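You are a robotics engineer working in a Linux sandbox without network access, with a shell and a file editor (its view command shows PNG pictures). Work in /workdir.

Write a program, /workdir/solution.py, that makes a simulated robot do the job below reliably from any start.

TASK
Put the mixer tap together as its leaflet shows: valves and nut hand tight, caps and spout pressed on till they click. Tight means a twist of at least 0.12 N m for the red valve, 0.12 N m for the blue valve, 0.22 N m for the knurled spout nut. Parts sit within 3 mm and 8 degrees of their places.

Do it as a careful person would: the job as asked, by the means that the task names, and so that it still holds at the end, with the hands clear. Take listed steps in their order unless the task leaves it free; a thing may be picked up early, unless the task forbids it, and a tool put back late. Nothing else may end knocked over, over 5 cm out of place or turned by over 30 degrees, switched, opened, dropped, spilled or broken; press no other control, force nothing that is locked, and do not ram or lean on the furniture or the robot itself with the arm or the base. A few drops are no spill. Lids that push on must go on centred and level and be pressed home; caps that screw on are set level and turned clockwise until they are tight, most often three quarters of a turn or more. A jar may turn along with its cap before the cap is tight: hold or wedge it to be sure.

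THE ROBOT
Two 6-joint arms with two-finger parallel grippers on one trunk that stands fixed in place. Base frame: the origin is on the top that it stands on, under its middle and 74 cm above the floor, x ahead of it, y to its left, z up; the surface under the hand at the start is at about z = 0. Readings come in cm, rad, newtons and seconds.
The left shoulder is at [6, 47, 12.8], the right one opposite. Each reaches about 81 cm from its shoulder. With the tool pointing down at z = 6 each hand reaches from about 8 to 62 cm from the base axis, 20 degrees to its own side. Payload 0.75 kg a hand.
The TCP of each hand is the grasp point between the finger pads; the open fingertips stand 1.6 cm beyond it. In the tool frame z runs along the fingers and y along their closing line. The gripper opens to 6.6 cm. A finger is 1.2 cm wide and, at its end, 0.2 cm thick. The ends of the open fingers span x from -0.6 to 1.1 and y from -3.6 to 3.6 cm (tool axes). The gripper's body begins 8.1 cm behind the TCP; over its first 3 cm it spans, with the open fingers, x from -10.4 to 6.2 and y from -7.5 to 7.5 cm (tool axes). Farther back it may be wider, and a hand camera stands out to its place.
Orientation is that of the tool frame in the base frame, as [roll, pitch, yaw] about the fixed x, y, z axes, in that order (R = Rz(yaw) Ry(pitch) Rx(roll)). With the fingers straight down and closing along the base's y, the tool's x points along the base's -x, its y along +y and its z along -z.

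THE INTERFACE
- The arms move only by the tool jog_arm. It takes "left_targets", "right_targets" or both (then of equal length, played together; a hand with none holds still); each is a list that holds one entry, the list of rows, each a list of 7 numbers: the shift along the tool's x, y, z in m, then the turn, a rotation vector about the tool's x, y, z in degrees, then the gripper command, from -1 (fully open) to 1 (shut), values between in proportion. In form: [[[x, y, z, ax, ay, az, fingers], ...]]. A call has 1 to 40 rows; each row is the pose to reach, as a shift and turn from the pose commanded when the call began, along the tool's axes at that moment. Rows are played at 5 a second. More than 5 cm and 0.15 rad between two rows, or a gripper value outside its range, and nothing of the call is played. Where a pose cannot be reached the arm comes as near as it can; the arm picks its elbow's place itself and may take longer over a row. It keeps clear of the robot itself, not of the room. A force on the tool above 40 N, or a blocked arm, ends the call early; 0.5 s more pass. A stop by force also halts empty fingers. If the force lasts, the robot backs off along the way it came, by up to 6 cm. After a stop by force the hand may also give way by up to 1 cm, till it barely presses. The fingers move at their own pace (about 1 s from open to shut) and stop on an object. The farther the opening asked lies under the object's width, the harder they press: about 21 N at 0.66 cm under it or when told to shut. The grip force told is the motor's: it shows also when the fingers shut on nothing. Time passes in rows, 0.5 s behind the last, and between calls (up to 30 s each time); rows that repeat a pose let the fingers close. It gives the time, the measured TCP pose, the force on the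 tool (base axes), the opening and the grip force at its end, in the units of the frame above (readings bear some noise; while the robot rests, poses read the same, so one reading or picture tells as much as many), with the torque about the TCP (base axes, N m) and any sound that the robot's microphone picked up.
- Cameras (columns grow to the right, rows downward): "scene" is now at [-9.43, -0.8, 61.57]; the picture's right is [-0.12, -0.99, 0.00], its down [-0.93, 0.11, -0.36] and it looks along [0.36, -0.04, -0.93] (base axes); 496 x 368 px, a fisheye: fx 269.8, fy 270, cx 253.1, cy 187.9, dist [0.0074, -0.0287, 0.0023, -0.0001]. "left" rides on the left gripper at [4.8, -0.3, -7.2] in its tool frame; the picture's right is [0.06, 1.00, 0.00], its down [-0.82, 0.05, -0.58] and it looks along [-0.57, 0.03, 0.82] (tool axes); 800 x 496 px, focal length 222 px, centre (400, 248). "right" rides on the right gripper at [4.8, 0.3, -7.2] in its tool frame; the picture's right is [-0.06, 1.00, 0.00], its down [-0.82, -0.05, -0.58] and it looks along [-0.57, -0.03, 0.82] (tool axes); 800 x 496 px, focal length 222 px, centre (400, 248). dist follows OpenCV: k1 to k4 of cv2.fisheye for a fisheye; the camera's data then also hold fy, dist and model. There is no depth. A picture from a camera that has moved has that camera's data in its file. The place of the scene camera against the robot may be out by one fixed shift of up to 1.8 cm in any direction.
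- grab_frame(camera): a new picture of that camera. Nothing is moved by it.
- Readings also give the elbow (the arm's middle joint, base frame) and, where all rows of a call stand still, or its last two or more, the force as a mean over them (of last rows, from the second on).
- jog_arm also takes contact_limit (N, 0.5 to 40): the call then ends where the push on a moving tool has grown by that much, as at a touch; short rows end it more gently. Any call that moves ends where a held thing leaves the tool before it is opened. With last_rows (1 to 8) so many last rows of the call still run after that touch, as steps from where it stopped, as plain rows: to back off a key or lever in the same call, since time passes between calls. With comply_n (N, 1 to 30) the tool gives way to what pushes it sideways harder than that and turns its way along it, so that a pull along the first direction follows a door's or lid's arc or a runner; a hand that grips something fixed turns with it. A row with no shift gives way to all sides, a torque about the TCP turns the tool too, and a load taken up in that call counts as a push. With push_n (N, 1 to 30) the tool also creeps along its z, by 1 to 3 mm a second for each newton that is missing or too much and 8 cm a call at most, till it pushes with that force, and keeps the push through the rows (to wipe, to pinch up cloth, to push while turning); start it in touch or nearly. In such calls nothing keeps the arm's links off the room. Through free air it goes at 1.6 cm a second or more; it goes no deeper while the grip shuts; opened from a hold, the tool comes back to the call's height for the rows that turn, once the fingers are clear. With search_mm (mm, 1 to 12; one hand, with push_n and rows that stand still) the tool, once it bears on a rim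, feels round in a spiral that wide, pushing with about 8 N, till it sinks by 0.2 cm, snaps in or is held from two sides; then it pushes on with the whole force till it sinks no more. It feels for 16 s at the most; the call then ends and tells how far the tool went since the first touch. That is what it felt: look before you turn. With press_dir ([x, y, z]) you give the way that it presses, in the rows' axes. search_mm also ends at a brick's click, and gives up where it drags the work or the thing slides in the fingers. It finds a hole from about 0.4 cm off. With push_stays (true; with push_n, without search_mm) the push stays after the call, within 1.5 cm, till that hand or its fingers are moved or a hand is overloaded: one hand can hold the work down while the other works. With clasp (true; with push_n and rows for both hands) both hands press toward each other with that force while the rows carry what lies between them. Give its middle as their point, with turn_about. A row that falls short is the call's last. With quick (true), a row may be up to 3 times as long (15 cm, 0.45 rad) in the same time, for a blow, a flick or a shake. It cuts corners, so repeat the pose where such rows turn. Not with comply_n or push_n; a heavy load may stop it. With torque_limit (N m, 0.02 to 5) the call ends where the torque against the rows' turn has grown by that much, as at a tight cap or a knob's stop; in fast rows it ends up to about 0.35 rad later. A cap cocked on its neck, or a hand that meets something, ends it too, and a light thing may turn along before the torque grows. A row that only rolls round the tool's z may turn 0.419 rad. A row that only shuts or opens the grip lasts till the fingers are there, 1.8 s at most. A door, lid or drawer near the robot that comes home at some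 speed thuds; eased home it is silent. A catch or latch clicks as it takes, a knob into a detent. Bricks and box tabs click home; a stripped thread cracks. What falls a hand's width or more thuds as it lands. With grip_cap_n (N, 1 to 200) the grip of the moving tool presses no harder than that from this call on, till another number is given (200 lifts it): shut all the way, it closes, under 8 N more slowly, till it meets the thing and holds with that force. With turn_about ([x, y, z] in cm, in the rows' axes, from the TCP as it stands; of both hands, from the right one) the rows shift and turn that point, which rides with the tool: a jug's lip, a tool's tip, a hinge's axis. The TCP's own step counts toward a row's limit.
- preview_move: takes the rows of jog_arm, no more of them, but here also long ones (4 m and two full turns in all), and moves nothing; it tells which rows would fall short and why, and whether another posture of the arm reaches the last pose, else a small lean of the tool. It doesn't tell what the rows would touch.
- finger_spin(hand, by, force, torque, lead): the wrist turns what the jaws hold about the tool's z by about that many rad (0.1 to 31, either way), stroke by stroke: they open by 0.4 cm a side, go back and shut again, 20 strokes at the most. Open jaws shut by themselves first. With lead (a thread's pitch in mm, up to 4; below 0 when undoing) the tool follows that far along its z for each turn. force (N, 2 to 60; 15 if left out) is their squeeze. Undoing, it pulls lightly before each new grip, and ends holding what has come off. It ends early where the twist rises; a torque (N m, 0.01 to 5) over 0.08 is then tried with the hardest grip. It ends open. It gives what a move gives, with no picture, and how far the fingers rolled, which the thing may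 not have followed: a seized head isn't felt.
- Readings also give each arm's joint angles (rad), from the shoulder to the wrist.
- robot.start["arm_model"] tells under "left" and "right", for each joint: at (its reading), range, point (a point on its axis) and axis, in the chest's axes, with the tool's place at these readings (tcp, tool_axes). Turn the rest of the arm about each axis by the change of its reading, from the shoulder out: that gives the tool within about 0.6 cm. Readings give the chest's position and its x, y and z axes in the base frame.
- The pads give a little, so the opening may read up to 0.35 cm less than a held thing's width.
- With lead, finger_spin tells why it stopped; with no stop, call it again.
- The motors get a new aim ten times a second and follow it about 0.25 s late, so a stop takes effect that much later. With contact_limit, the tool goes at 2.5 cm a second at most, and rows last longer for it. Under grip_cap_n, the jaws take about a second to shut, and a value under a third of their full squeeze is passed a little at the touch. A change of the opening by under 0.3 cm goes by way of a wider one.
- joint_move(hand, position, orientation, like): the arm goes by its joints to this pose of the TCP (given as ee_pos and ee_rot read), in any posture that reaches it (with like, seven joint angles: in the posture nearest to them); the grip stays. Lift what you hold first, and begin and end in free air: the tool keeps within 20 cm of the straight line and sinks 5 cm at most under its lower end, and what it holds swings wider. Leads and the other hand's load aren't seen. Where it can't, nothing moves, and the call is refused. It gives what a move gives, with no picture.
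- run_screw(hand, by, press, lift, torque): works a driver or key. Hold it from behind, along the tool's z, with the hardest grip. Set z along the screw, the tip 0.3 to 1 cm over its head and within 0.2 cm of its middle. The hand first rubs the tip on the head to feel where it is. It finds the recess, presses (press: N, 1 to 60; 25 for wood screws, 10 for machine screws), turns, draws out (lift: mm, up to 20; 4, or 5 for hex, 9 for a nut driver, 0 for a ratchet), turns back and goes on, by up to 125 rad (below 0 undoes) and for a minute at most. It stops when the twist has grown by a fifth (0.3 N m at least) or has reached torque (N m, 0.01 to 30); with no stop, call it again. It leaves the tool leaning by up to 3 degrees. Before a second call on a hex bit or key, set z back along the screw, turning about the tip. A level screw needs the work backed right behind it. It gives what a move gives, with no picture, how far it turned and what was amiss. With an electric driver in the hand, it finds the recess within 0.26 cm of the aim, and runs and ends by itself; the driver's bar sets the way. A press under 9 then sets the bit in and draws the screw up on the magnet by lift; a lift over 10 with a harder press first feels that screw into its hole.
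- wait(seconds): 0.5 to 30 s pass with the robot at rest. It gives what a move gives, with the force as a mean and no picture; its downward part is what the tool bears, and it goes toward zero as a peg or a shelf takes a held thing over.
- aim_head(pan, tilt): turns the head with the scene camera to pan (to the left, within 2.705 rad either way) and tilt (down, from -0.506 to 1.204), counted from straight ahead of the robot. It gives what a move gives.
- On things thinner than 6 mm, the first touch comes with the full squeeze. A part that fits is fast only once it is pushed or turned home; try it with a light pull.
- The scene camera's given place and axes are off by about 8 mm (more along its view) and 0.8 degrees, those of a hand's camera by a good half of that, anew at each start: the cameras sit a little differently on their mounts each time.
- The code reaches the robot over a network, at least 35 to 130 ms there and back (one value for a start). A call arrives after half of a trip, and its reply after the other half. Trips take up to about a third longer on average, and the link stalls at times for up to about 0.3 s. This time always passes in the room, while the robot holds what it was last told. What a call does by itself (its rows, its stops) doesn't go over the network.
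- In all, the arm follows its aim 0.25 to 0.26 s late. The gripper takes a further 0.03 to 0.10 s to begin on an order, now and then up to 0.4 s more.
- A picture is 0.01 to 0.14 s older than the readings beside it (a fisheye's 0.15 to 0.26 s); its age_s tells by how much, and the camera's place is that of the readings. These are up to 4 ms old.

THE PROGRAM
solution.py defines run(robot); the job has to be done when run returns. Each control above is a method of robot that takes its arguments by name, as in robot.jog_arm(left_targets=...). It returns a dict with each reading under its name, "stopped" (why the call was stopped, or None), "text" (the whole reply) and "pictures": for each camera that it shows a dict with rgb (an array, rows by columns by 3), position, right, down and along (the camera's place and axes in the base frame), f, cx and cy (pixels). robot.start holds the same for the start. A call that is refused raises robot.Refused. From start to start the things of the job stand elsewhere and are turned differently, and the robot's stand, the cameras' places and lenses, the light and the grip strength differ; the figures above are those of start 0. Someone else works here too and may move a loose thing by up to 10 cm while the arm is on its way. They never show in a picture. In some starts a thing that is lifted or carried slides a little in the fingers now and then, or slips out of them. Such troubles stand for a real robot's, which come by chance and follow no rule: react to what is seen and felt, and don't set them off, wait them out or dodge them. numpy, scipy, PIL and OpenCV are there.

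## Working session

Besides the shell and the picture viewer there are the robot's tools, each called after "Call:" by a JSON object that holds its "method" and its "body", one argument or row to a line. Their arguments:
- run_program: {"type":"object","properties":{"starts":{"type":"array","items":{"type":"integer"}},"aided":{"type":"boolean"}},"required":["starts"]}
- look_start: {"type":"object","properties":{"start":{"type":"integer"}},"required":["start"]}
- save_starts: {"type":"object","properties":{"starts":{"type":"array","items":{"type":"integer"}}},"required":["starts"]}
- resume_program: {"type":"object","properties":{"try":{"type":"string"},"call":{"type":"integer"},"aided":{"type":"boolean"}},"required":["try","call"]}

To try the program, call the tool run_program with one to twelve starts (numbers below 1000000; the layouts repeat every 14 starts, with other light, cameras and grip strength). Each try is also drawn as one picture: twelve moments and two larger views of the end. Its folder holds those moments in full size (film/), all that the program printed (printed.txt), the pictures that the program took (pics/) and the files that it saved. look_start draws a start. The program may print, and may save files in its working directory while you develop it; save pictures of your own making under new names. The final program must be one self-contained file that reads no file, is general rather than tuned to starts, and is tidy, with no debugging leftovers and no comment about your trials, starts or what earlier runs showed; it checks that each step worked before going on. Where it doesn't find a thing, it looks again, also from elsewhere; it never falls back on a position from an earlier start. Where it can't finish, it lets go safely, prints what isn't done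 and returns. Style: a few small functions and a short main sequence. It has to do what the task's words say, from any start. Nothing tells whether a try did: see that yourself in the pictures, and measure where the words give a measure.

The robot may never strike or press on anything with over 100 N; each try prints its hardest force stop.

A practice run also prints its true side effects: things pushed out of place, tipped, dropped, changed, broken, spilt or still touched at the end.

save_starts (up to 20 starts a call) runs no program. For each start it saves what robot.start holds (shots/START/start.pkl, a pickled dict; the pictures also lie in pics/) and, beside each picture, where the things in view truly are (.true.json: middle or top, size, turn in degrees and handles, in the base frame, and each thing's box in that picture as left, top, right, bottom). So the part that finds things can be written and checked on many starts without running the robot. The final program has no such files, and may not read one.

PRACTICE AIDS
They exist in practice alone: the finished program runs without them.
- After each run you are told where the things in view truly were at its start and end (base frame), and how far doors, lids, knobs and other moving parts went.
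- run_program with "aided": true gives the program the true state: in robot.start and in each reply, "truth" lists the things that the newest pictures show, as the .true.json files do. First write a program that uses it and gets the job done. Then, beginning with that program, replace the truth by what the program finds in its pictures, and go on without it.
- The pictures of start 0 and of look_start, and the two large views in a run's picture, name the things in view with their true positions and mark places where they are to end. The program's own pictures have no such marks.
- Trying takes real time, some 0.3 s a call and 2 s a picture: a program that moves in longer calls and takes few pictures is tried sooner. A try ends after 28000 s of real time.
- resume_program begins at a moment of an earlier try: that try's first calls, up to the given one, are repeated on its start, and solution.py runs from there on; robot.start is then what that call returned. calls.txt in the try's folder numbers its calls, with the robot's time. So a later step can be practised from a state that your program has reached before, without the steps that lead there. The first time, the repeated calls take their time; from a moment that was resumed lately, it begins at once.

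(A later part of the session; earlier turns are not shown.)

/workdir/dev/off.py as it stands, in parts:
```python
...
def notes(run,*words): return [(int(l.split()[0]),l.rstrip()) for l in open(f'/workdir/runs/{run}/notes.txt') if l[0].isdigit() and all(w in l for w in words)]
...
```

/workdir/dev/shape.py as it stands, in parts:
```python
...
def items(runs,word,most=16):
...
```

```bash
cd /workdir && grep -h " roll " runs/025_*/notes.txt | head -3; python - <<'EOF'
import glob,re,collections
w=collections.defaultdict(list)
for f in glob.glob('/workdir/runs/02[015]_*/notes.txt'):
    for l in open(f):
        if ' roll ' in l:
            t=l.split(' roll ')
            name=' '.join(t[0].split()[-2:])
            nums=re.findall(r'-?\d+\.?\d*(?:e-?\d+)?',t[1])
            w[name].append((float(nums[2]),f.split('/')[-2]))
for k,v in w.items():
    v.sort(); print(k,len(v),v[:4],v[-1])
EOF
grep -n "VALVE = \|NUT = \|VALVES =" -A1 src/30_models.py | head; grep -c "" dev/final_solution.py; python - <<'EOF'
import pickle,glob
f=sorted(glob.glob('/workdir/runs/025_*/log.pkl'))
print(f[:2])
EOF
```

```text
410 643s valve+9: roll 4.18 0.05 2.30 [0.00 0.08 5.24] | true [0.00 0.00 5.50] tilt 0 yaw 45.00
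417 658s valve+9: roll 8.37 0.03 2.29 [-0.07 0.04 5.26] | true [0.00 0.00 5.40] tilt 0 yaw 165.00
424 674s valve+9: roll 12.55 0.04 2.30 [0.24 0.17 5.03] | true [0.00 0.00 5.30] tilt 0 yaw -74.00
1033s valve+9: 1 [(2.27, '025_start126')] (2.27, '025_start126')
1050s valve+9: 1 [(2.29, '025_start126')] (2.29, '025_start126')
1065s valve+9: 1 [(2.29, '025_start126')] (2.29, '025_start126')
1082s valve+9: 1 [(2.27, '025_start126')] (2.27, '025_start126')
1098s valve+9: 1 [(2.3, '025_start126')] (2.3, '025_start126')
1159s valve-9: 1 [(2.31, '025_start126')] (2.31, '025_start126')
1174s valve-9: 1 [(2.33, '025_start126')] (2.33, '025_start126')
1188s valve-9: 1 [(2.3, '025_start126')] (2.3, '025_start126')
1204s valve-9: 1 [(2.27, '025_start126')] (2.27, '025_start126')
1219s valve-9: 1 [(2.3, '025_start126')] (2.3, '025_start126')
1283s nut+0: 1 [(4.31, '025_start126')] (4.31, '025_start126')
1299s nut+0: 1 [(4.26, '025_start126')] (4.26, '025_start126')
1314s nut+0: 1 [(4.23, '025_start126')] (4.23, '025_start126')
1329s nut+0: 1 [(4.21, '025_start126')] (4.21, '025_start126')
1344s nut+0: 1 [(4.25, '025_start126')] (4.25, '025_start126')
655s valve+9: 1 [(2.31, '021_start43')] (2.31, '021_start43')
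670s valve+9: 1 [(2.31, '021_start43')] (2.31, '021_start43')
684s valve+9: 1 [(2.32, '021_start43')] (2.32, '021_start43')
703s valve+9: 2 [(2.29, '020_start30'), (2.29, '021_start43')] (2.29, '021_start43')
723s valve+9: 1 [(2.33, '021_start43')] (2.33, '021_start43')
784s valve-9: 1 [(2.3, '021_start43')] (2.3, '021_start43')
799s valve-9: 1 [(2.3, '021_start43')] (2.3, '021_start43')
815s valve-9: 1 [(2.3, '021_start43')] (2.3, '021_start43')
830s valve-9: 1 [(2.3, '021_start43')] (2.3, '021_start43')
845s valve-9: 2 [(2.31, '021_start43'), (2.33, '025_start113')] (2.33, '025_start113')
900s nut+0: 2 [(4.31, '021_start43'), (4.37, '020_start38')] (4.37, '020_start38')
915s nut+0: 1 [(4.35, '021_start43')] (4.35, '021_start43')
930s nut+0: 1 [(4.32, '021_start43')] (4.32, '021_start43')
945s nut+0: 1 [(4.33, '021_start43')] (4.33, '021_start43')
961s nut+0: 1 [(4.23, '021_start43')] (4.23, '021_start43')
572s valve+9: 2 [(2.28, '021_start51'), (2.31, '021_start53')] (2.31, '021_start53')
586s valve+9: 2 [(2.28, '021_start51'), (2.29, '021_start50')] (2.29, '021_start50')
604s valve+9: 3 [(2.27, '021_start51'), (2.3, '021_start53'), (2.3, '025_start133')] (2.3, '025_start133')
619s valve+9: 1 [(2.29, '021_start51')] (2.29, '021_start51')
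637s valve+9: 2 [(2.28, '021_start51'), (2.31, '025_start116')] (2.31, '025_start116')
706s valve-9: 1 [(2.32, '021_start51')] (2.32, '021_start51')
722s valve-9: 1 [(2.29, '021_start51')] (2.29, '021_start51')
738s valve-9: 3 [(2.29, '021_start47'), (2.3, '021_start51'), (2.33, '025_start131')] (2.33, '025_start131')
753s valve-9: 1 [(2.3, '021_start51')] (2.3, '021_start51')
770s valve-9: 1 [(2.29, '021_start51')] (2.29, '021_start51')
826s nut+0: 2 [(4.18, '021_start51'), (4.22, '020_start41')] (4.22, '020_start41')
842s nut+0: 1 [(4.25, '021_start51')] (4.25, '021_start51')
860s nut+0: 1 [(4.21, '021_start51')] (4.21, '021_start51')
877s nut+0: 1 [(4.24, '021_start51')] (4.24, '021_start51')
890s nut+0: 3 [(4.2, '020_start37'), (4.22, '020_start30'), (4.26, '021_start51')] (4.26, '021_start51')
643s valve+9: 1 [(2.3, '025_start113')] (2.3, '025_start113')
658s valve+9: 1 [(2.29, '025_start113')] (2.29, '025_start113')
674s valve+9: 3 [(2.27, '021_start52'), (2.3, '025_start113'), (2.32, '020_start30')] (2.32, '020_start30')
690s valve+9: 1 [(2.31, '025_start113')] (2.31, '025_start113')
711s valve+9: 2 [(2.3, '025_start113'), (2.3, '025_start124')] (2.3, '025_start124')
776s valve-9: 1 [(2.33, '025_start113')] (2.33, '025_start113')
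794s valve-9: 3 [(2.26, '021_start49'), (2.3, '021_start52'), (2.31, '025_start113')] (2.31, '025_start113')
813s valve-9: 2 [(2.29, '020_start32'), (2.3, '025_start113')] (2.3, '025_start113')
828s valve-9: 1 [(2.31, '025_start113')] (2.31, '025_start113')
909s nut+0: 1 [(4.37, '025_start113')] (4.37, '025_start113')
928s nut+0: 1 [(4.34, '025_start113')] (4.34, '025_start113')
944s nut+0: 2 [(4.22, '025_start129'), (4.35, '025_start113')] (4.35, '025_start113')
960s nut+0: 2 [(4.22, '025_start129'), (4.36, '025_start113')] (4.36, '025_start113')
977s nut+0: 1 [(4.25, '025_start113')] (4.25, '025_start113')
559s valve+9: 3 [(0.0, '025_start116'), (2.29, '020_start37'), (2.32, '021_start45')] (2.32, '021_start45')
578s valve+9: 3 [(2.28, '021_start44'), (2.3, '020_start37'), (2.3, '021_start49')] (2.3, '021_start49')
596s valve+9: 2 [(2.27, '025_start128'), (2.31, '020_start37')] (2.31, '020_start37')
611s valve+9: 3 [(2.29, '020_start37'), (2.3, '020_start41'), (2.31, '025_start116')] (2.31, '025_start116')
628s valve+9: 1 [(2.3, '020_start37')] (2.3, '020_start37')
694s valve-9: 2 [(2.29, '020_start37'), (2.29, '021_start50')] (2.29, '021_start50')
710s valve-9: 1 [(2.29, '020_start37')] (2.29, '020_start37')
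729s valve-9: 3 [(2.29, '020_start41'), (2.31, '020_start37'), (2.32, '021_start44')] (2.32, '021_start44')
745s valve-9: 2 [(2.3, '020_start37'), (2.3, '021_start44')] (2.3, '021_start44')
761s valve-9: 2 [(2.28, '020_start37'), (2.28, '021_start52')] (2.28, '021_start52')
821s nut+0: 1 [(4.35, '020_start37')] (4.35, '020_start37')
837s nut+0: 1 [(4.34, '020_start37')] (4.34, '020_start37')
854s nut+0: 1 [(4.29, '020_start37')] (4.29, '020_start37')
870s nut+0: 1 [(4.24, '020_start37')] (4.24, '020_start37')
535s valve+9: 3 [(2.28, '021_start47'), (2.29, '025_start125'), (2.3, '021_start49')] (2.3, '021_start49')
550s valve+9: 1 [(2.28, '021_start47')] (2.28, '021_start47')
565s valve+9: 1 [(2.29, '021_start47')] (2.29, '021_start47')
580s valve+9: 1 [(2.3, '021_start47')] (2.3, '021_start47')
598s valve+9: 1 [(2.29, '021_start47')] (2.29, '021_start47')
672s valve-9: 1 [(2.27, '021_start47')] (2.27, '021_start47')
689s valve-9: 1 [(2.28, '021_start47')] (2.28, '021_start47')
705s valve-9: 1 [(2.3, '021_start47')] (2.3, '021_start47')
720s valve-9: 1 [(2.32, '021_start47')] (2.32, '021_start47')
796s nut+0: 1 [(4.23, '021_start47')] (4.23, '021_start47')
812s nut+0: 1 [(4.21, '021_start47')] (4.21, '021_start47')
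827s nut+0: 1 [(4.23, '021_start47')] (4.23, '021_start47')
843s nut+0: 1 [(4.2, '021_start47')] (4.2, '021_start47')
856s nut+0: 2 [(4.19, '020_start41'), (4.25, '021_start47')] (4.25, '021_start47')
539s valve+9: 1 [(2.3, '025_start133')] (2.3, '025_start133')
556s valve+9: 3 [(0.0, '025_start116'), (2.28, '021_start53'), (2.32, '025_start133')] (2.32, '025_start133')
571s valve+9: 2 [(2.27, '025_start133'), (2.28, '021_start50')] (2.28, '021_start50')
585s valve+9: 2 [(2.28, '020_start29'), (2.29, '025_start133')] (2.29, '025_start133')
662s valve-9: 2 [(2.29, '025_start133'), (2.31, '021_start53')] (2.31, '021_start53')
678s valve-9: 2 [(2.25, '025_start133'), (2.31, '021_start53')] (2.31, '021_start53')
693s valve-9: 2 [(2.29, '025_start133'), (2.3, '025_start131')] (2.3, '025_start131')
708s valve-9: 2 [(2.29, '025_start131'), (2.3, '025_start133')] (2.3, '025_start133')
723s valve-9: 2 [(2.29, '025_start133'), (2.31, '025_start131')] (2.31, '025_start131')
786s nut+0: 2 [(4.25, '025_start125'), (4.3, '025_start133')] (4.3, '025_start133')
800s nut+0: 1 [(4.26, '025_start133')] (4.26, '025_start133')
818s nut+0: 1 [(4.27, '025_start133')] (4.27, '025_start133')
834s nut+0: 3 [(4.19, '025_start133'), (4.23, '021_start53'), (4.26, '021_start46')] (4.26, '021_start46')
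846s nut+0: 1 [(4.25, '025_start133')] (4.25, '025_start133')
540s valve+9: 3 [(2.29, '021_start42'), (2.31, '021_start53'), (2.31, '025_start116')] (2.31, '025_start116')
587s valve+9: 1 [(2.26, '021_start53')] (2.26, '021_start53')
692s valve-9: 1 [(2.29, '021_start53')] (2.29, '021_start53')
709s valve-9: 2 [(2.29, '021_start50'), (2.3, '021_start53')] (2.3, '021_start53')
726s valve-9: 3 [(2.27, '020_start29'), (2.28, '025_start127'), (2.3, '021_start53')] (2.3, '021_start53')
781s nut+0: 1 [(4.22, '021_start53')] (4.22, '021_start53')
802s nut+0: 3 [(4.22, '021_start53'), (4.24, '025_start125'), (4.33, '021_start44')] (4.33, '021_start44')
817s nut+0: 2 [(4.21, '021_start53'), (4.36, '021_start44')] (4.36, '021_start44')
853s nut+0: 1 [(4.25, '021_start53')] (4.25, '021_start53')
512s valve+9: 1 [(2.29, '021_start45')] (2.29, '021_start45')
528s valve+9: 1 [(2.31, '021_start45')] (2.31, '021_start45')
544s valve+9: 2 [(2.27, '025_start132'), (2.28, '021_start45')] (2.28, '021_start45')
577s valve+9: 2 [(2.28, '020_start41'), (2.32, '021_start45')] (2.32, '021_start45')
635s valve-9: 1 [(2.28, '021_start45')] (2.28, '021_start45')
651s valve-9: 2 [(2.31, '021_start42'), (2.32, '021_start45')] (2.32, '021_start45')
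668s valve-9: 4 [(2.27, '021_start45'), (2.27, '025_start132'), (2.31, '021_start42'), (2.32, '020_start39')] (2.32, '020_start39')
684s valve-9: 2 [(2.29, '021_start45'), (2.32, '021_start48')] (2.32, '021_start48')
701s valve-9: 2 [(2.29, '020_start40'), (2.29, '021_start45')] (2.29, '021_start45')
759s nut+0: 2 [(4.27, '021_start45'), (4.31, '020_start40')] (4.31, '020_start40')
777s nut+0: 1 [(4.25, '021_start45')] (4.25, '021_start45')
794s nut+0: 2 [(4.22, '021_start45'), (4.27, '020_start41')] (4.27, '020_start41')
810s nut+0: 2 [(4.2, '021_start45'), (4.22, '020_start41')] (4.22, '020_start41')
824s nut+0: 1 [(4.24, '021_start45')] (4.24, '021_start45')
560s valve+9: 4 [(2.29, '021_start48'), (2.3, '020_start40'), (2.3, '021_start44'), (2.31, '025_start132')] (2.31, '025_start132')
595s valve+9: 2 [(2.28, '020_start39'), (2.3, '021_start44')] (2.3, '021_start44')
610s valve+9: 2 [(2.29, '021_start44'), (2.32, '021_start46')] (2.32, '021_start46')
625s valve+9: 1 [(2.28, '021_start44')] (2.28, '021_start44')
685s valve-9: 4 [(2.29, '020_start40'), (2.29, '021_start44'), (2.3, '021_start46'), (2.3, '025_start132')] (2.3, '025_start132')
700s valve-9: 2 [(2.27, '021_start44'), (2.29, '021_start46')] (2.29, '021_start46')
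714s valve-9: 2 [(2.29, '021_start44'), (2.31, '021_start42')] (2.31, '021_start42')
832s nut+0: 3 [(4.24, '021_start48'), (4.34, '021_start44'), (4.36, '020_start29')] (4.36, '020_start29')
848s nut+0: 1 [(4.33, '021_start44')] (4.33, '021_start44')
864s nut+0: 3 [(4.2, '020_start28'), (4.23, '025_start116'), (4.24, '021_start44')] (4.24, '021_start44')
498s valve+9: 1 [(2.3, '025_start132')] (2.3, '025_start132')
513s valve+9: 1 [(2.32, '025_start132')] (2.32, '025_start132')
529s valve+9: 1 [(2.27, '025_start132')] (2.27, '025_start132')
624s valve-9: 1 [(2.29, '025_start132')] (2.29, '025_start132')
639s valve-9: 2 [(2.26, '025_start132'), (2.33, '025_start125')] (2.33, '025_start125')
654s valve-9: 2 [(2.27, '025_start132'), (2.3, '025_start125')] (2.3, '025_start125')
741s nut+0: 1 [(4.37, '025_start132')] (4.37, '025_start132')
756s nut+0: 1 [(4.34, '025_start132')] (4.34, '025_start132')
771s nut+0: 2 [(4.22, '020_start36'), (4.33, '025_start132')] (4.33, '025_start132')
788s nut+0: 2 [(4.24, '021_start46'), (4.33, '025_start132')] (4.33, '025_start132')
805s nut+0: 3 [(4.21, '020_start36'), (4.22, '020_start40'), (4.25, '025_start132')] (4.25, '025_start132')
532s valve+9: 1 [(2.28, '025_start128')] (2.28, '025_start128')
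549s valve+9: 3 [(2.28, '020_start39'), (2.28, '025_start128'), (2.29, '021_start49')] (2.29, '021_start49')
564s valve+9: 4 [(0.0, '025_start116'), (2.25, '025_start128'), (2.3, '021_start49'), (2.32, '020_start39')] (2.32, '020_start39')
579s valve+9: 2 [(2.29, '020_start39'), (2.29, '025_start128')] (2.29, '025_start128')
652s valve-9: 2 [(2.28, '020_start39'), (2.34, '025_start128')] (2.34, '025_start128')
666s valve-9: 1 [(2.29, '025_start128')] (2.29, '025_start128')
682s valve-9: 1 [(2.31, '025_start128')] (2.31, '025_start128')
697s valve-9: 2 [(2.3, '025_start128'), (2.31, '020_start36')] (2.31, '020_start36')
712s valve-9: 3 [(2.28, '025_start128'), (2.3, '020_start39'), (2.31, '025_start116')] (2.31, '025_start116')
768s nut+0: 3 [(4.23, '020_start39'), (4.34, '021_start48'), (4.34, '025_start128')] (4.34, '025_start128')
783s nut+0: 2 [(4.34, '025_start128'), (4.37, '021_start48')] (4.37, '021_start48')
798s nut+0: 2 [(4.22, '025_start128'), (4.35, '021_start48')] (4.35, '021_start48')
813s nut+0: 3 [(4.22, '025_start128'), (4.25, '025_start131'), (4.36, '021_start48')] (4.36, '021_start48')
829s nut+0: 1 [(4.22, '025_start128')] (4.22, '025_start128')
548s valve+9: 1 [(2.28, '020_start41')] (2.28, '020_start41')
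562s valve+9: 1 [(2.3, '020_start41')] (2.3, '020_start41')
591s valve+9: 1 [(2.28, '020_start41')] (2.28, '020_start41')
667s valve-9: 1 [(2.27, '020_start41')] (2.27, '020_start41')
683s valve-9: 3 [(2.28, '020_start41'), (2.29, '021_start42'), (2.3, '020_start39')] (2.3, '020_start39')
698s valve-9: 3 [(2.28, '020_start41'), (2.31, '020_start39'), (2.32, '021_start42')] (2.32, '021_start42')
713s valve-9: 1 [(2.3, '020_start41')] (2.3, '020_start41')
841s nut+0: 1 [(4.2, '020_start41')] (4.2, '020_start41')
681s valve+9: 2 [(2.28, '020_start32'), (2.31, '025_start124')] (2.31, '025_start124')
696s valve+9: 1 [(2.28, '025_start124')] (2.28, '025_start124')
726s valve+9: 1 [(2.3, '025_start124')] (2.3, '025_start124')
742s valve+9: 1 [(2.33, '025_start124')] (2.33, '025_start124')
800s valve-9: 1 [(2.3, '025_start124')] (2.3, '025_start124')
820s valve-9: 1 [(2.3, '025_start124')] (2.3, '025_start124')
834s valve-9: 1 [(2.33, '025_start124')] (2.33, '025_start124')
850s valve-9: 1 [(2.31, '025_start124')] (2.31, '025_start124')
864s valve-9: 1 [(2.26, '025_start124')] (2.26, '025_start124')
919s nut+0: 1 [(4.22, '025_start124')] (4.22, '025_start124')
934s nut+0: 2 [(4.22, '025_start124'), (4.25, '020_start38')] (4.25, '020_start38')
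950s nut+0: 1 [(4.23, '025_start124')] (4.23, '025_start124')
965s nut+0: 1 [(4.22, '025_start124')] (4.22, '025_start124')
978s nut+0: 2 [(4.25, '025_start124'), (4.25, '025_start129')] (4.25, '025_start129')
546s valve+9: 2 [(2.3, '020_start40'), (2.32, '021_start46')] (2.32, '021_start46')
561s valve+9: 1 [(2.29, '021_start46')] (2.29, '021_start46')
576s valve+9: 1 [(2.3, '021_start46')] (2.3, '021_start46')
590s valve+9: 1 [(2.33, '021_start46')] (2.33, '021_start46')
670s valve-9: 4 [(2.28, '020_start40'), (2.29, '021_start48'), (2.3, '025_start125'), (2.31, '021_start46')] (2.31, '021_start46')
716s valve-9: 2 [(2.3, '021_start46'), (2.31, '021_start48')] (2.31, '021_start48')
732s valve-9: 1 [(2.32, '021_start46')] (2.32, '021_start46')
804s nut+0: 1 [(4.25, '021_start46')] (4.25, '021_start46')
819s nut+0: 2 [(4.26, '020_start36'), (4.26, '021_start46')] (4.26, '021_start46')
852s nut+0: 2 [(4.25, '021_start46'), (4.31, '021_start50')] (4.31, '021_start50')
656s valve+9: 1 [(2.32, '025_start129')] (2.32, '025_start129')
673s valve+9: 1 [(2.3, '025_start129')] (2.3, '025_start129')
689s valve+9: 2 [(2.29, '025_start129'), (2.3, '021_start52')] (2.3, '021_start52')
704s valve+9: 1 [(2.3, '025_start129')] (2.3, '025_start129')
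720s valve+9: 1 [(2.28, '025_start129')] (2.28, '025_start129')
777s valve-9: 1 [(2.27, '025_start129')] (2.27, '025_start129')
793s valve-9: 1 [(2.3, '025_start129')] (2.3, '025_start129')
807s valve-9: 1 [(2.31, '025_start129')] (2.31, '025_start129')
822s valve-9: 1 [(2.3, '025_start129')] (2.3, '025_start129')
838s valve-9: 1 [(2.29, '025_start129')] (2.29, '025_start129')
994s nut+0: 1 [(4.23, '025_start129')] (4.23, '025_start129')
1006s nut+0: 1 [(4.25, '025_start129')] (4.25, '025_start129')
504s valve+9: 1 [(2.31, '025_start125')] (2.31, '025_start125')
519s valve+9: 1 [(2.3, '025_start125')] (2.3, '025_start125')
552s valve+9: 1 [(2.3, '025_start125')] (2.3, '025_start125')
568s valve+9: 2 [(2.29, '025_start127'), (2.33, '025_start125')] (2.33, '025_start125')
625s valve-9: 1 [(2.31, '025_start125')] (2.31, '025_start125')
686s valve-9: 1 [(2.29, '025_start125')] (2.29, '025_start125')
738s nut+0: 1 [(4.23, '025_start125')] (4.23, '025_start125')
754s nut+0: 2 [(4.24, '025_start125'), (4.3, '020_start36')] (4.3, '020_start36')
770s nut+0: 1 [(4.24, '025_start125')] (4.24, '025_start125')
526s valve+9: 1 [(2.3, '025_start116')] (2.3, '025_start116')
555s valve+9: 2 [(0.0, '025_start116'), (2.29, '021_start42')] (2.29, '021_start42')
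557s valve+9: 1 [(0.0, '025_start116')] (0.0, '025_start116')
558s valve+9: 1 [(0.0, '025_start116')] (0.0, '025_start116')
597s valve+9: 2 [(2.29, '025_start127'), (2.35, '025_start116')] (2.35, '025_start116')
651s valve+9: 2 [(2.3, '025_start116'), (2.31, '020_start32')] (2.31, '020_start32')
727s valve-9: 1 [(2.29, '025_start116')] (2.29, '025_start116')
742s valve-9: 2 [(2.27, '020_start28'), (2.29, '025_start116')] (2.29, '025_start116')
756s valve-9: 3 [(2.27, '020_start29'), (2.3, '025_start131'), (2.31, '025_start116')] (2.31, '025_start116')
774s valve-9: 2 [(2.3, '020_start30'), (2.34, '025_start116')] (2.34, '025_start116')
831s nut+0: 2 [(4.33, '025_start116'), (4.33, '025_start127')] (4.33, '025_start127')
849s nut+0: 1 [(4.27, '025_start116')] (4.27, '025_start116')
879s nut+0: 1 [(4.24, '025_start116')] (4.24, '025_start116')
895s nut+0: 2 [(4.23, '020_start28'), (4.24, '025_start116')] (4.24, '025_start116')
636s valve+9: 1 [(2.29, '020_start32')] (2.29, '020_start32')
666s valve+9: 1 [(2.3, '020_start32')] (2.3, '020_start32')
700s valve+9: 1 [(2.29, '020_start32')] (2.29, '020_start32')
766s valve-9: 1 [(2.27, '020_start32')] (2.27, '020_start32')
782s valve-9: 1 [(2.29, '020_start32')] (2.29, '020_start32')
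797s valve-9: 1 [(2.29, '020_start32')] (2.29, '020_start32')
832s valve-9: 1 [(2.31, '020_start32')] (2.31, '020_start32')
887s nut+0: 2 [(4.25, '025_start127'), (4.26, '020_start32')] (4.26, '020_start32')
905s nut+0: 1 [(4.23, '020_start32')] (4.23, '020_start32')
921s nut+0: 1 [(4.22, '020_start32')] (4.22, '020_start32')
942s nut+0: 1 [(4.22, '020_start32')] (4.22, '020_start32')
959s nut+0: 1 [(4.23, '020_start32')] (4.23, '020_start32')
645s valve+9: 1 [(2.28, '020_start30')] (2.28, '020_start30')
660s valve+9: 1 [(2.28, '020_start30')] (2.28, '020_start30')
688s valve+9: 1 [(2.3, '020_start30')] (2.3, '020_start30')
759s valve-9: 1 [(2.3, '020_start30')] (2.3, '020_start30')
788s valve-9: 1 [(2.29, '020_start30')] (2.29, '020_start30')
803s valve-9: 1 [(2.31, '020_start30')] (2.31, '020_start30')
818s valve-9: 1 [(2.3, '020_start30')] (2.3, '020_start30')
875s nut+0: 2 [(4.22, '025_start131'), (4.33, '020_start30')] (4.33, '020_start30')
908s nut+0: 1 [(4.23, '020_start30')] (4.23, '020_start30')
923s nut+0: 2 [(4.22, '020_start30'), (4.23, '020_start28')] (4.23, '020_start28')
940s nut+0: 1 [(4.23, '020_start30')] (4.23, '020_start30')
530s valve+9: 1 [(2.28, '021_start48')] (2.28, '021_start48')
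545s valve+9: 1 [(2.28, '021_start48')] (2.28, '021_start48')
575s valve+9: 2 [(2.3, '020_start40'), (2.34, '021_start48')] (2.34, '021_start48')
592s valve+9: 1 [(2.3, '021_start48')] (2.3, '021_start48')
656s valve-9: 1 [(2.29, '021_start48')] (2.29, '021_start48')
699s valve-9: 1 [(2.3, '021_start48')] (2.3, '021_start48')
833s nut+0: 1 [(4.24, '021_start48')] (4.24, '021_start48')
620s valve+9: 1 [(2.26, '020_start28')] (2.26, '020_start28')
635s valve+9: 1 [(2.31, '020_start28')] (2.31, '020_start28')
652s valve+9: 1 [(2.28, '020_start28')] (2.28, '020_start28')
669s valve+9: 1 [(2.28, '020_start28')] (2.28, '020_start28')
685s valve+9: 1 [(2.31, '020_start28')] (2.31, '020_start28')
757s valve-9: 1 [(2.29, '020_start28')] (2.29, '020_start28')
771s valve-9: 1 [(2.29, '020_start28')] (2.29, '020_start28')
786s valve-9: 1 [(2.29, '020_start28')] (2.29, '020_start28')
804s valve-9: 1 [(2.3, '020_start28')] (2.3, '020_start28')
880s nut+0: 1 [(4.23, '020_start28')] (4.23, '020_start28')
910s nut+0: 1 [(4.24, '020_start28')] (4.24, '020_start28')
507s valve+9: 1 [(2.28, '020_start36')] (2.28, '020_start36')
522s valve+9: 1 [(2.3, '020_start36')] (2.3, '020_start36')
537s valve+9: 1 [(2.3, '020_start36')] (2.3, '020_start36')
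551s valve+9: 1 [(2.3, '020_start36')] (2.3, '020_start36')
569s valve+9: 2 [(2.27, '020_start36'), (2.3, '025_start131')] (2.3, '025_start131')
631s valve-9: 1 [(2.3, '020_start36')] (2.3, '020_start36')
646s valve-9: 1 [(2.31, '020_start36')] (2.31, '020_start36')
664s valve-9: 1 [(2.28, '020_start36')] (2.28, '020_start36')
680s valve-9: 1 [(2.28, '020_start36')] (2.28, '020_start36')
787s nut+0: 1 [(4.25, '020_start36')] (4.25, '020_start36')
516s valve+9: 1 [(2.29, '020_start40')] (2.29, '020_start40')
531s valve+9: 1 [(2.3, '020_start40')] (2.3, '020_start40')
641s valve-9: 1 [(2.31, '020_start40')] (2.31, '020_start40')
655s valve-9: 1 [(2.28, '020_start40')] (2.28, '020_start40')
774s nut+0: 1 [(4.24, '020_start40')] (4.24, '020_start40')
790s nut+0: 1 [(4.23, '020_start40')] (4.23, '020_start40')
823s nut+0: 2 [(4.21, '020_start40'), (4.23, '020_start39')] (4.23, '020_start39')
594s valve+9: 1 [(2.29, '021_start49')] (2.29, '021_start49')
810s valve-9: 2 [(2.29, '021_start49'), (2.29, '021_start52')] (2.29, '021_start52')
825s valve-9: 1 [(2.29, '021_start49')] (2.29, '021_start49')
841s valve-9: 1 [(2.28, '021_start49')] (2.28, '021_start49')
857s valve-9: 1 [(2.29, '021_start49')] (2.29, '021_start49')
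524s valve+9: 1 [(2.32, '021_start42')] (2.32, '021_start42')
573s valve+9: 1 [(2.31, '021_start42')] (2.31, '021_start42')
589s valve+9: 1 [(2.27, '021_start42')] (2.27, '021_start42')
776s nut+0: 1 [(4.22, '021_start42')] (4.22, '021_start42')
793s nut+0: 1 [(4.22, '021_start42')] (4.22, '021_start42')
809s nut+0: 1 [(4.21, '021_start42')] (4.21, '021_start42')
825s nut+0: 1 [(4.23, '021_start42')] (4.23, '021_start42')
838s nut+0: 1 [(4.25, '021_start42')] (4.25, '021_start42')
570s valve+9: 1 [(2.29, '020_start29')] (2.29, '020_start29')
600s valve+9: 2 [(2.29, '020_start29'), (2.33, '021_start50')] (2.33, '021_start50')
615s valve+9: 2 [(2.28, '020_start29'), (2.29, '021_start50')] (2.29, '021_start50')
632s valve+9: 3 [(2.28, '020_start29'), (2.28, '021_start50'), (2.32, '025_start127')] (2.32, '025_start127')
696s valve-9: 2 [(2.28, '020_start29'), (2.29, '025_start127')] (2.29, '025_start127')
711s valve-9: 2 [(2.3, '020_start29'), (2.32, '025_start127')] (2.32, '025_start127')
741s valve-9: 2 [(2.27, '020_start29'), (2.29, '025_start127')] (2.29, '025_start127')
816s nut+0: 2 [(4.32, '020_start29'), (4.33, '025_start127')] (4.33, '025_start127')
847s nut+0: 2 [(4.35, '020_start29'), (4.35, '025_start127')] (4.35, '025_start127')
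863s nut+0: 2 [(4.34, '025_start127'), (4.37, '020_start29')] (4.37, '020_start29')
882s nut+0: 1 [(4.23, '020_start29')] (4.23, '020_start29')
886s nut+0: 2 [(4.23, '020_start29'), (4.25, '021_start50')] (4.25, '021_start50')
724s valve-9: 1 [(2.3, '021_start50')] (2.3, '021_start50')
739s valve-9: 1 [(2.3, '021_start50')] (2.3, '021_start50')
758s valve-9: 1 [(2.31, '021_start50')] (2.31, '021_start50')
820s nut+0: 1 [(4.24, '021_start50')] (4.24, '021_start50')
836s nut+0: 2 [(4.22, '020_start39'), (4.25, '021_start50')] (4.25, '021_start50')
868s nut+0: 2 [(4.29, '021_start50'), (4.39, '020_start38')] (4.39, '020_start38')
582s valve+9: 1 [(2.28, '025_start127')] (2.28, '025_start127')
614s valve+9: 2 [(2.27, '025_start127'), (2.32, '025_start131')] (2.32, '025_start131')
755s valve-9: 1 [(2.31, '025_start127')] (2.31, '025_start127')
884s nut+0: 2 [(4.25, '025_start127'), (4.36, '020_start38')] (4.36, '020_start38')
638s valve+9: 1 [(2.31, '020_start38')] (2.31, '020_start38')
654s valve+9: 1 [(2.3, '020_start38')] (2.3, '020_start38')
668s valve+9: 1 [(2.34, '020_start38')] (2.34, '020_start38')
683s valve+9: 1 [(2.3, '020_start38')] (2.3, '020_start38')
697s valve+9: 1 [(2.3, '020_start38')] (2.3, '020_start38')
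748s valve-9: 1 [(2.32, '020_start38')] (2.32, '020_start38')
765s valve-9: 1 [(2.31, '020_start38')] (2.31, '020_start38')
780s valve-9: 1 [(2.33, '020_start38')] (2.33, '020_start38')
795s valve-9: 1 [(2.31, '020_start38')] (2.31, '020_start38')
811s valve-9: 1 [(2.28, '020_start38')] (2.28, '020_start38')
917s nut+0: 1 [(4.24, '020_start38')] (4.24, '020_start38')
584s valve+9: 1 [(2.31, '025_start131')] (2.31, '025_start131')
599s valve+9: 1 [(2.31, '025_start131')] (2.31, '025_start131')
630s valve+9: 1 [(2.3, '025_start131')] (2.3, '025_start131')
828s nut+0: 1 [(4.22, '025_start131')] (4.22, '025_start131')
844s nut+0: 1 [(4.25, '025_start131')] (4.25, '025_start131')
862s nut+0: 1 [(4.22, '025_start131')] (4.22, '025_start131')
534s valve+9: 1 [(2.31, '020_start39')] (2.31, '020_start39')
789s nut+0: 1 [(4.24, '020_start39')] (4.24, '020_start39')
807s nut+0: 1 [(4.22, '020_start39')] (4.22, '020_start39')
642s valve+9: 1 [(2.3, '021_start52')] (2.3, '021_start52')
657s valve+9: 1 [(2.3, '021_start52')] (2.3, '021_start52')
706s valve+9: 1 [(2.28, '021_start52')] (2.28, '021_start52')
778s valve-9: 1 [(2.3, '021_start52')] (2.3, '021_start52')
827s valve-9: 1 [(2.3, '021_start52')] (2.3, '021_start52')
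885s nut+0: 1 [(4.23, '021_start52')] (4.23, '021_start52')
902s nut+0: 1 [(4.22, '021_start52')] (4.22, '021_start52')
918s nut+0: 1 [(4.2, '021_start52')] (4.2, '021_start52')
935s nut+0: 1 [(4.19, '021_start52')] (4.19, '021_start52')
951s nut+0: 1 [(4.2, '021_start52')] (4.2, '021_start52')
121:VALVES = RED_VALVE, BLUE_VALVE = [Kind(f"{colour} valve", valve(colour), 2.65, 2.4, LIP, 5.95, 5.1,
122-                                       headings=np.arange(6) * np.pi / 3, tilts=[104]) for colour in ("red", "blue")]
123:NUT = Kind("spout nut", [lathe("brass", (2.08, 0), (2.18, 0.15), (2.18, 2.87)), lathe("rim", (2.18, 2.87), (1.73, 3.2)),
124-                         disc("bore", 0.94, 3.2), disc("rim", 1.8, -0.01)], 1.5, 4.4, LIP, 5.1, 4.15, tilts=[90, 180])
1739
['/workdir/runs/025_start113/log.pkl', '/workdir/runs/025_start116/log.pkl']
```

```bash
cd /workdir && cp dev/final_solution.py solution.py && rm -rf tmp/src026 && cp -r src tmp/src026 && df -h /workdir | tail -1
```

```text
/dev/vda        252G   12G   70G  15% /
```

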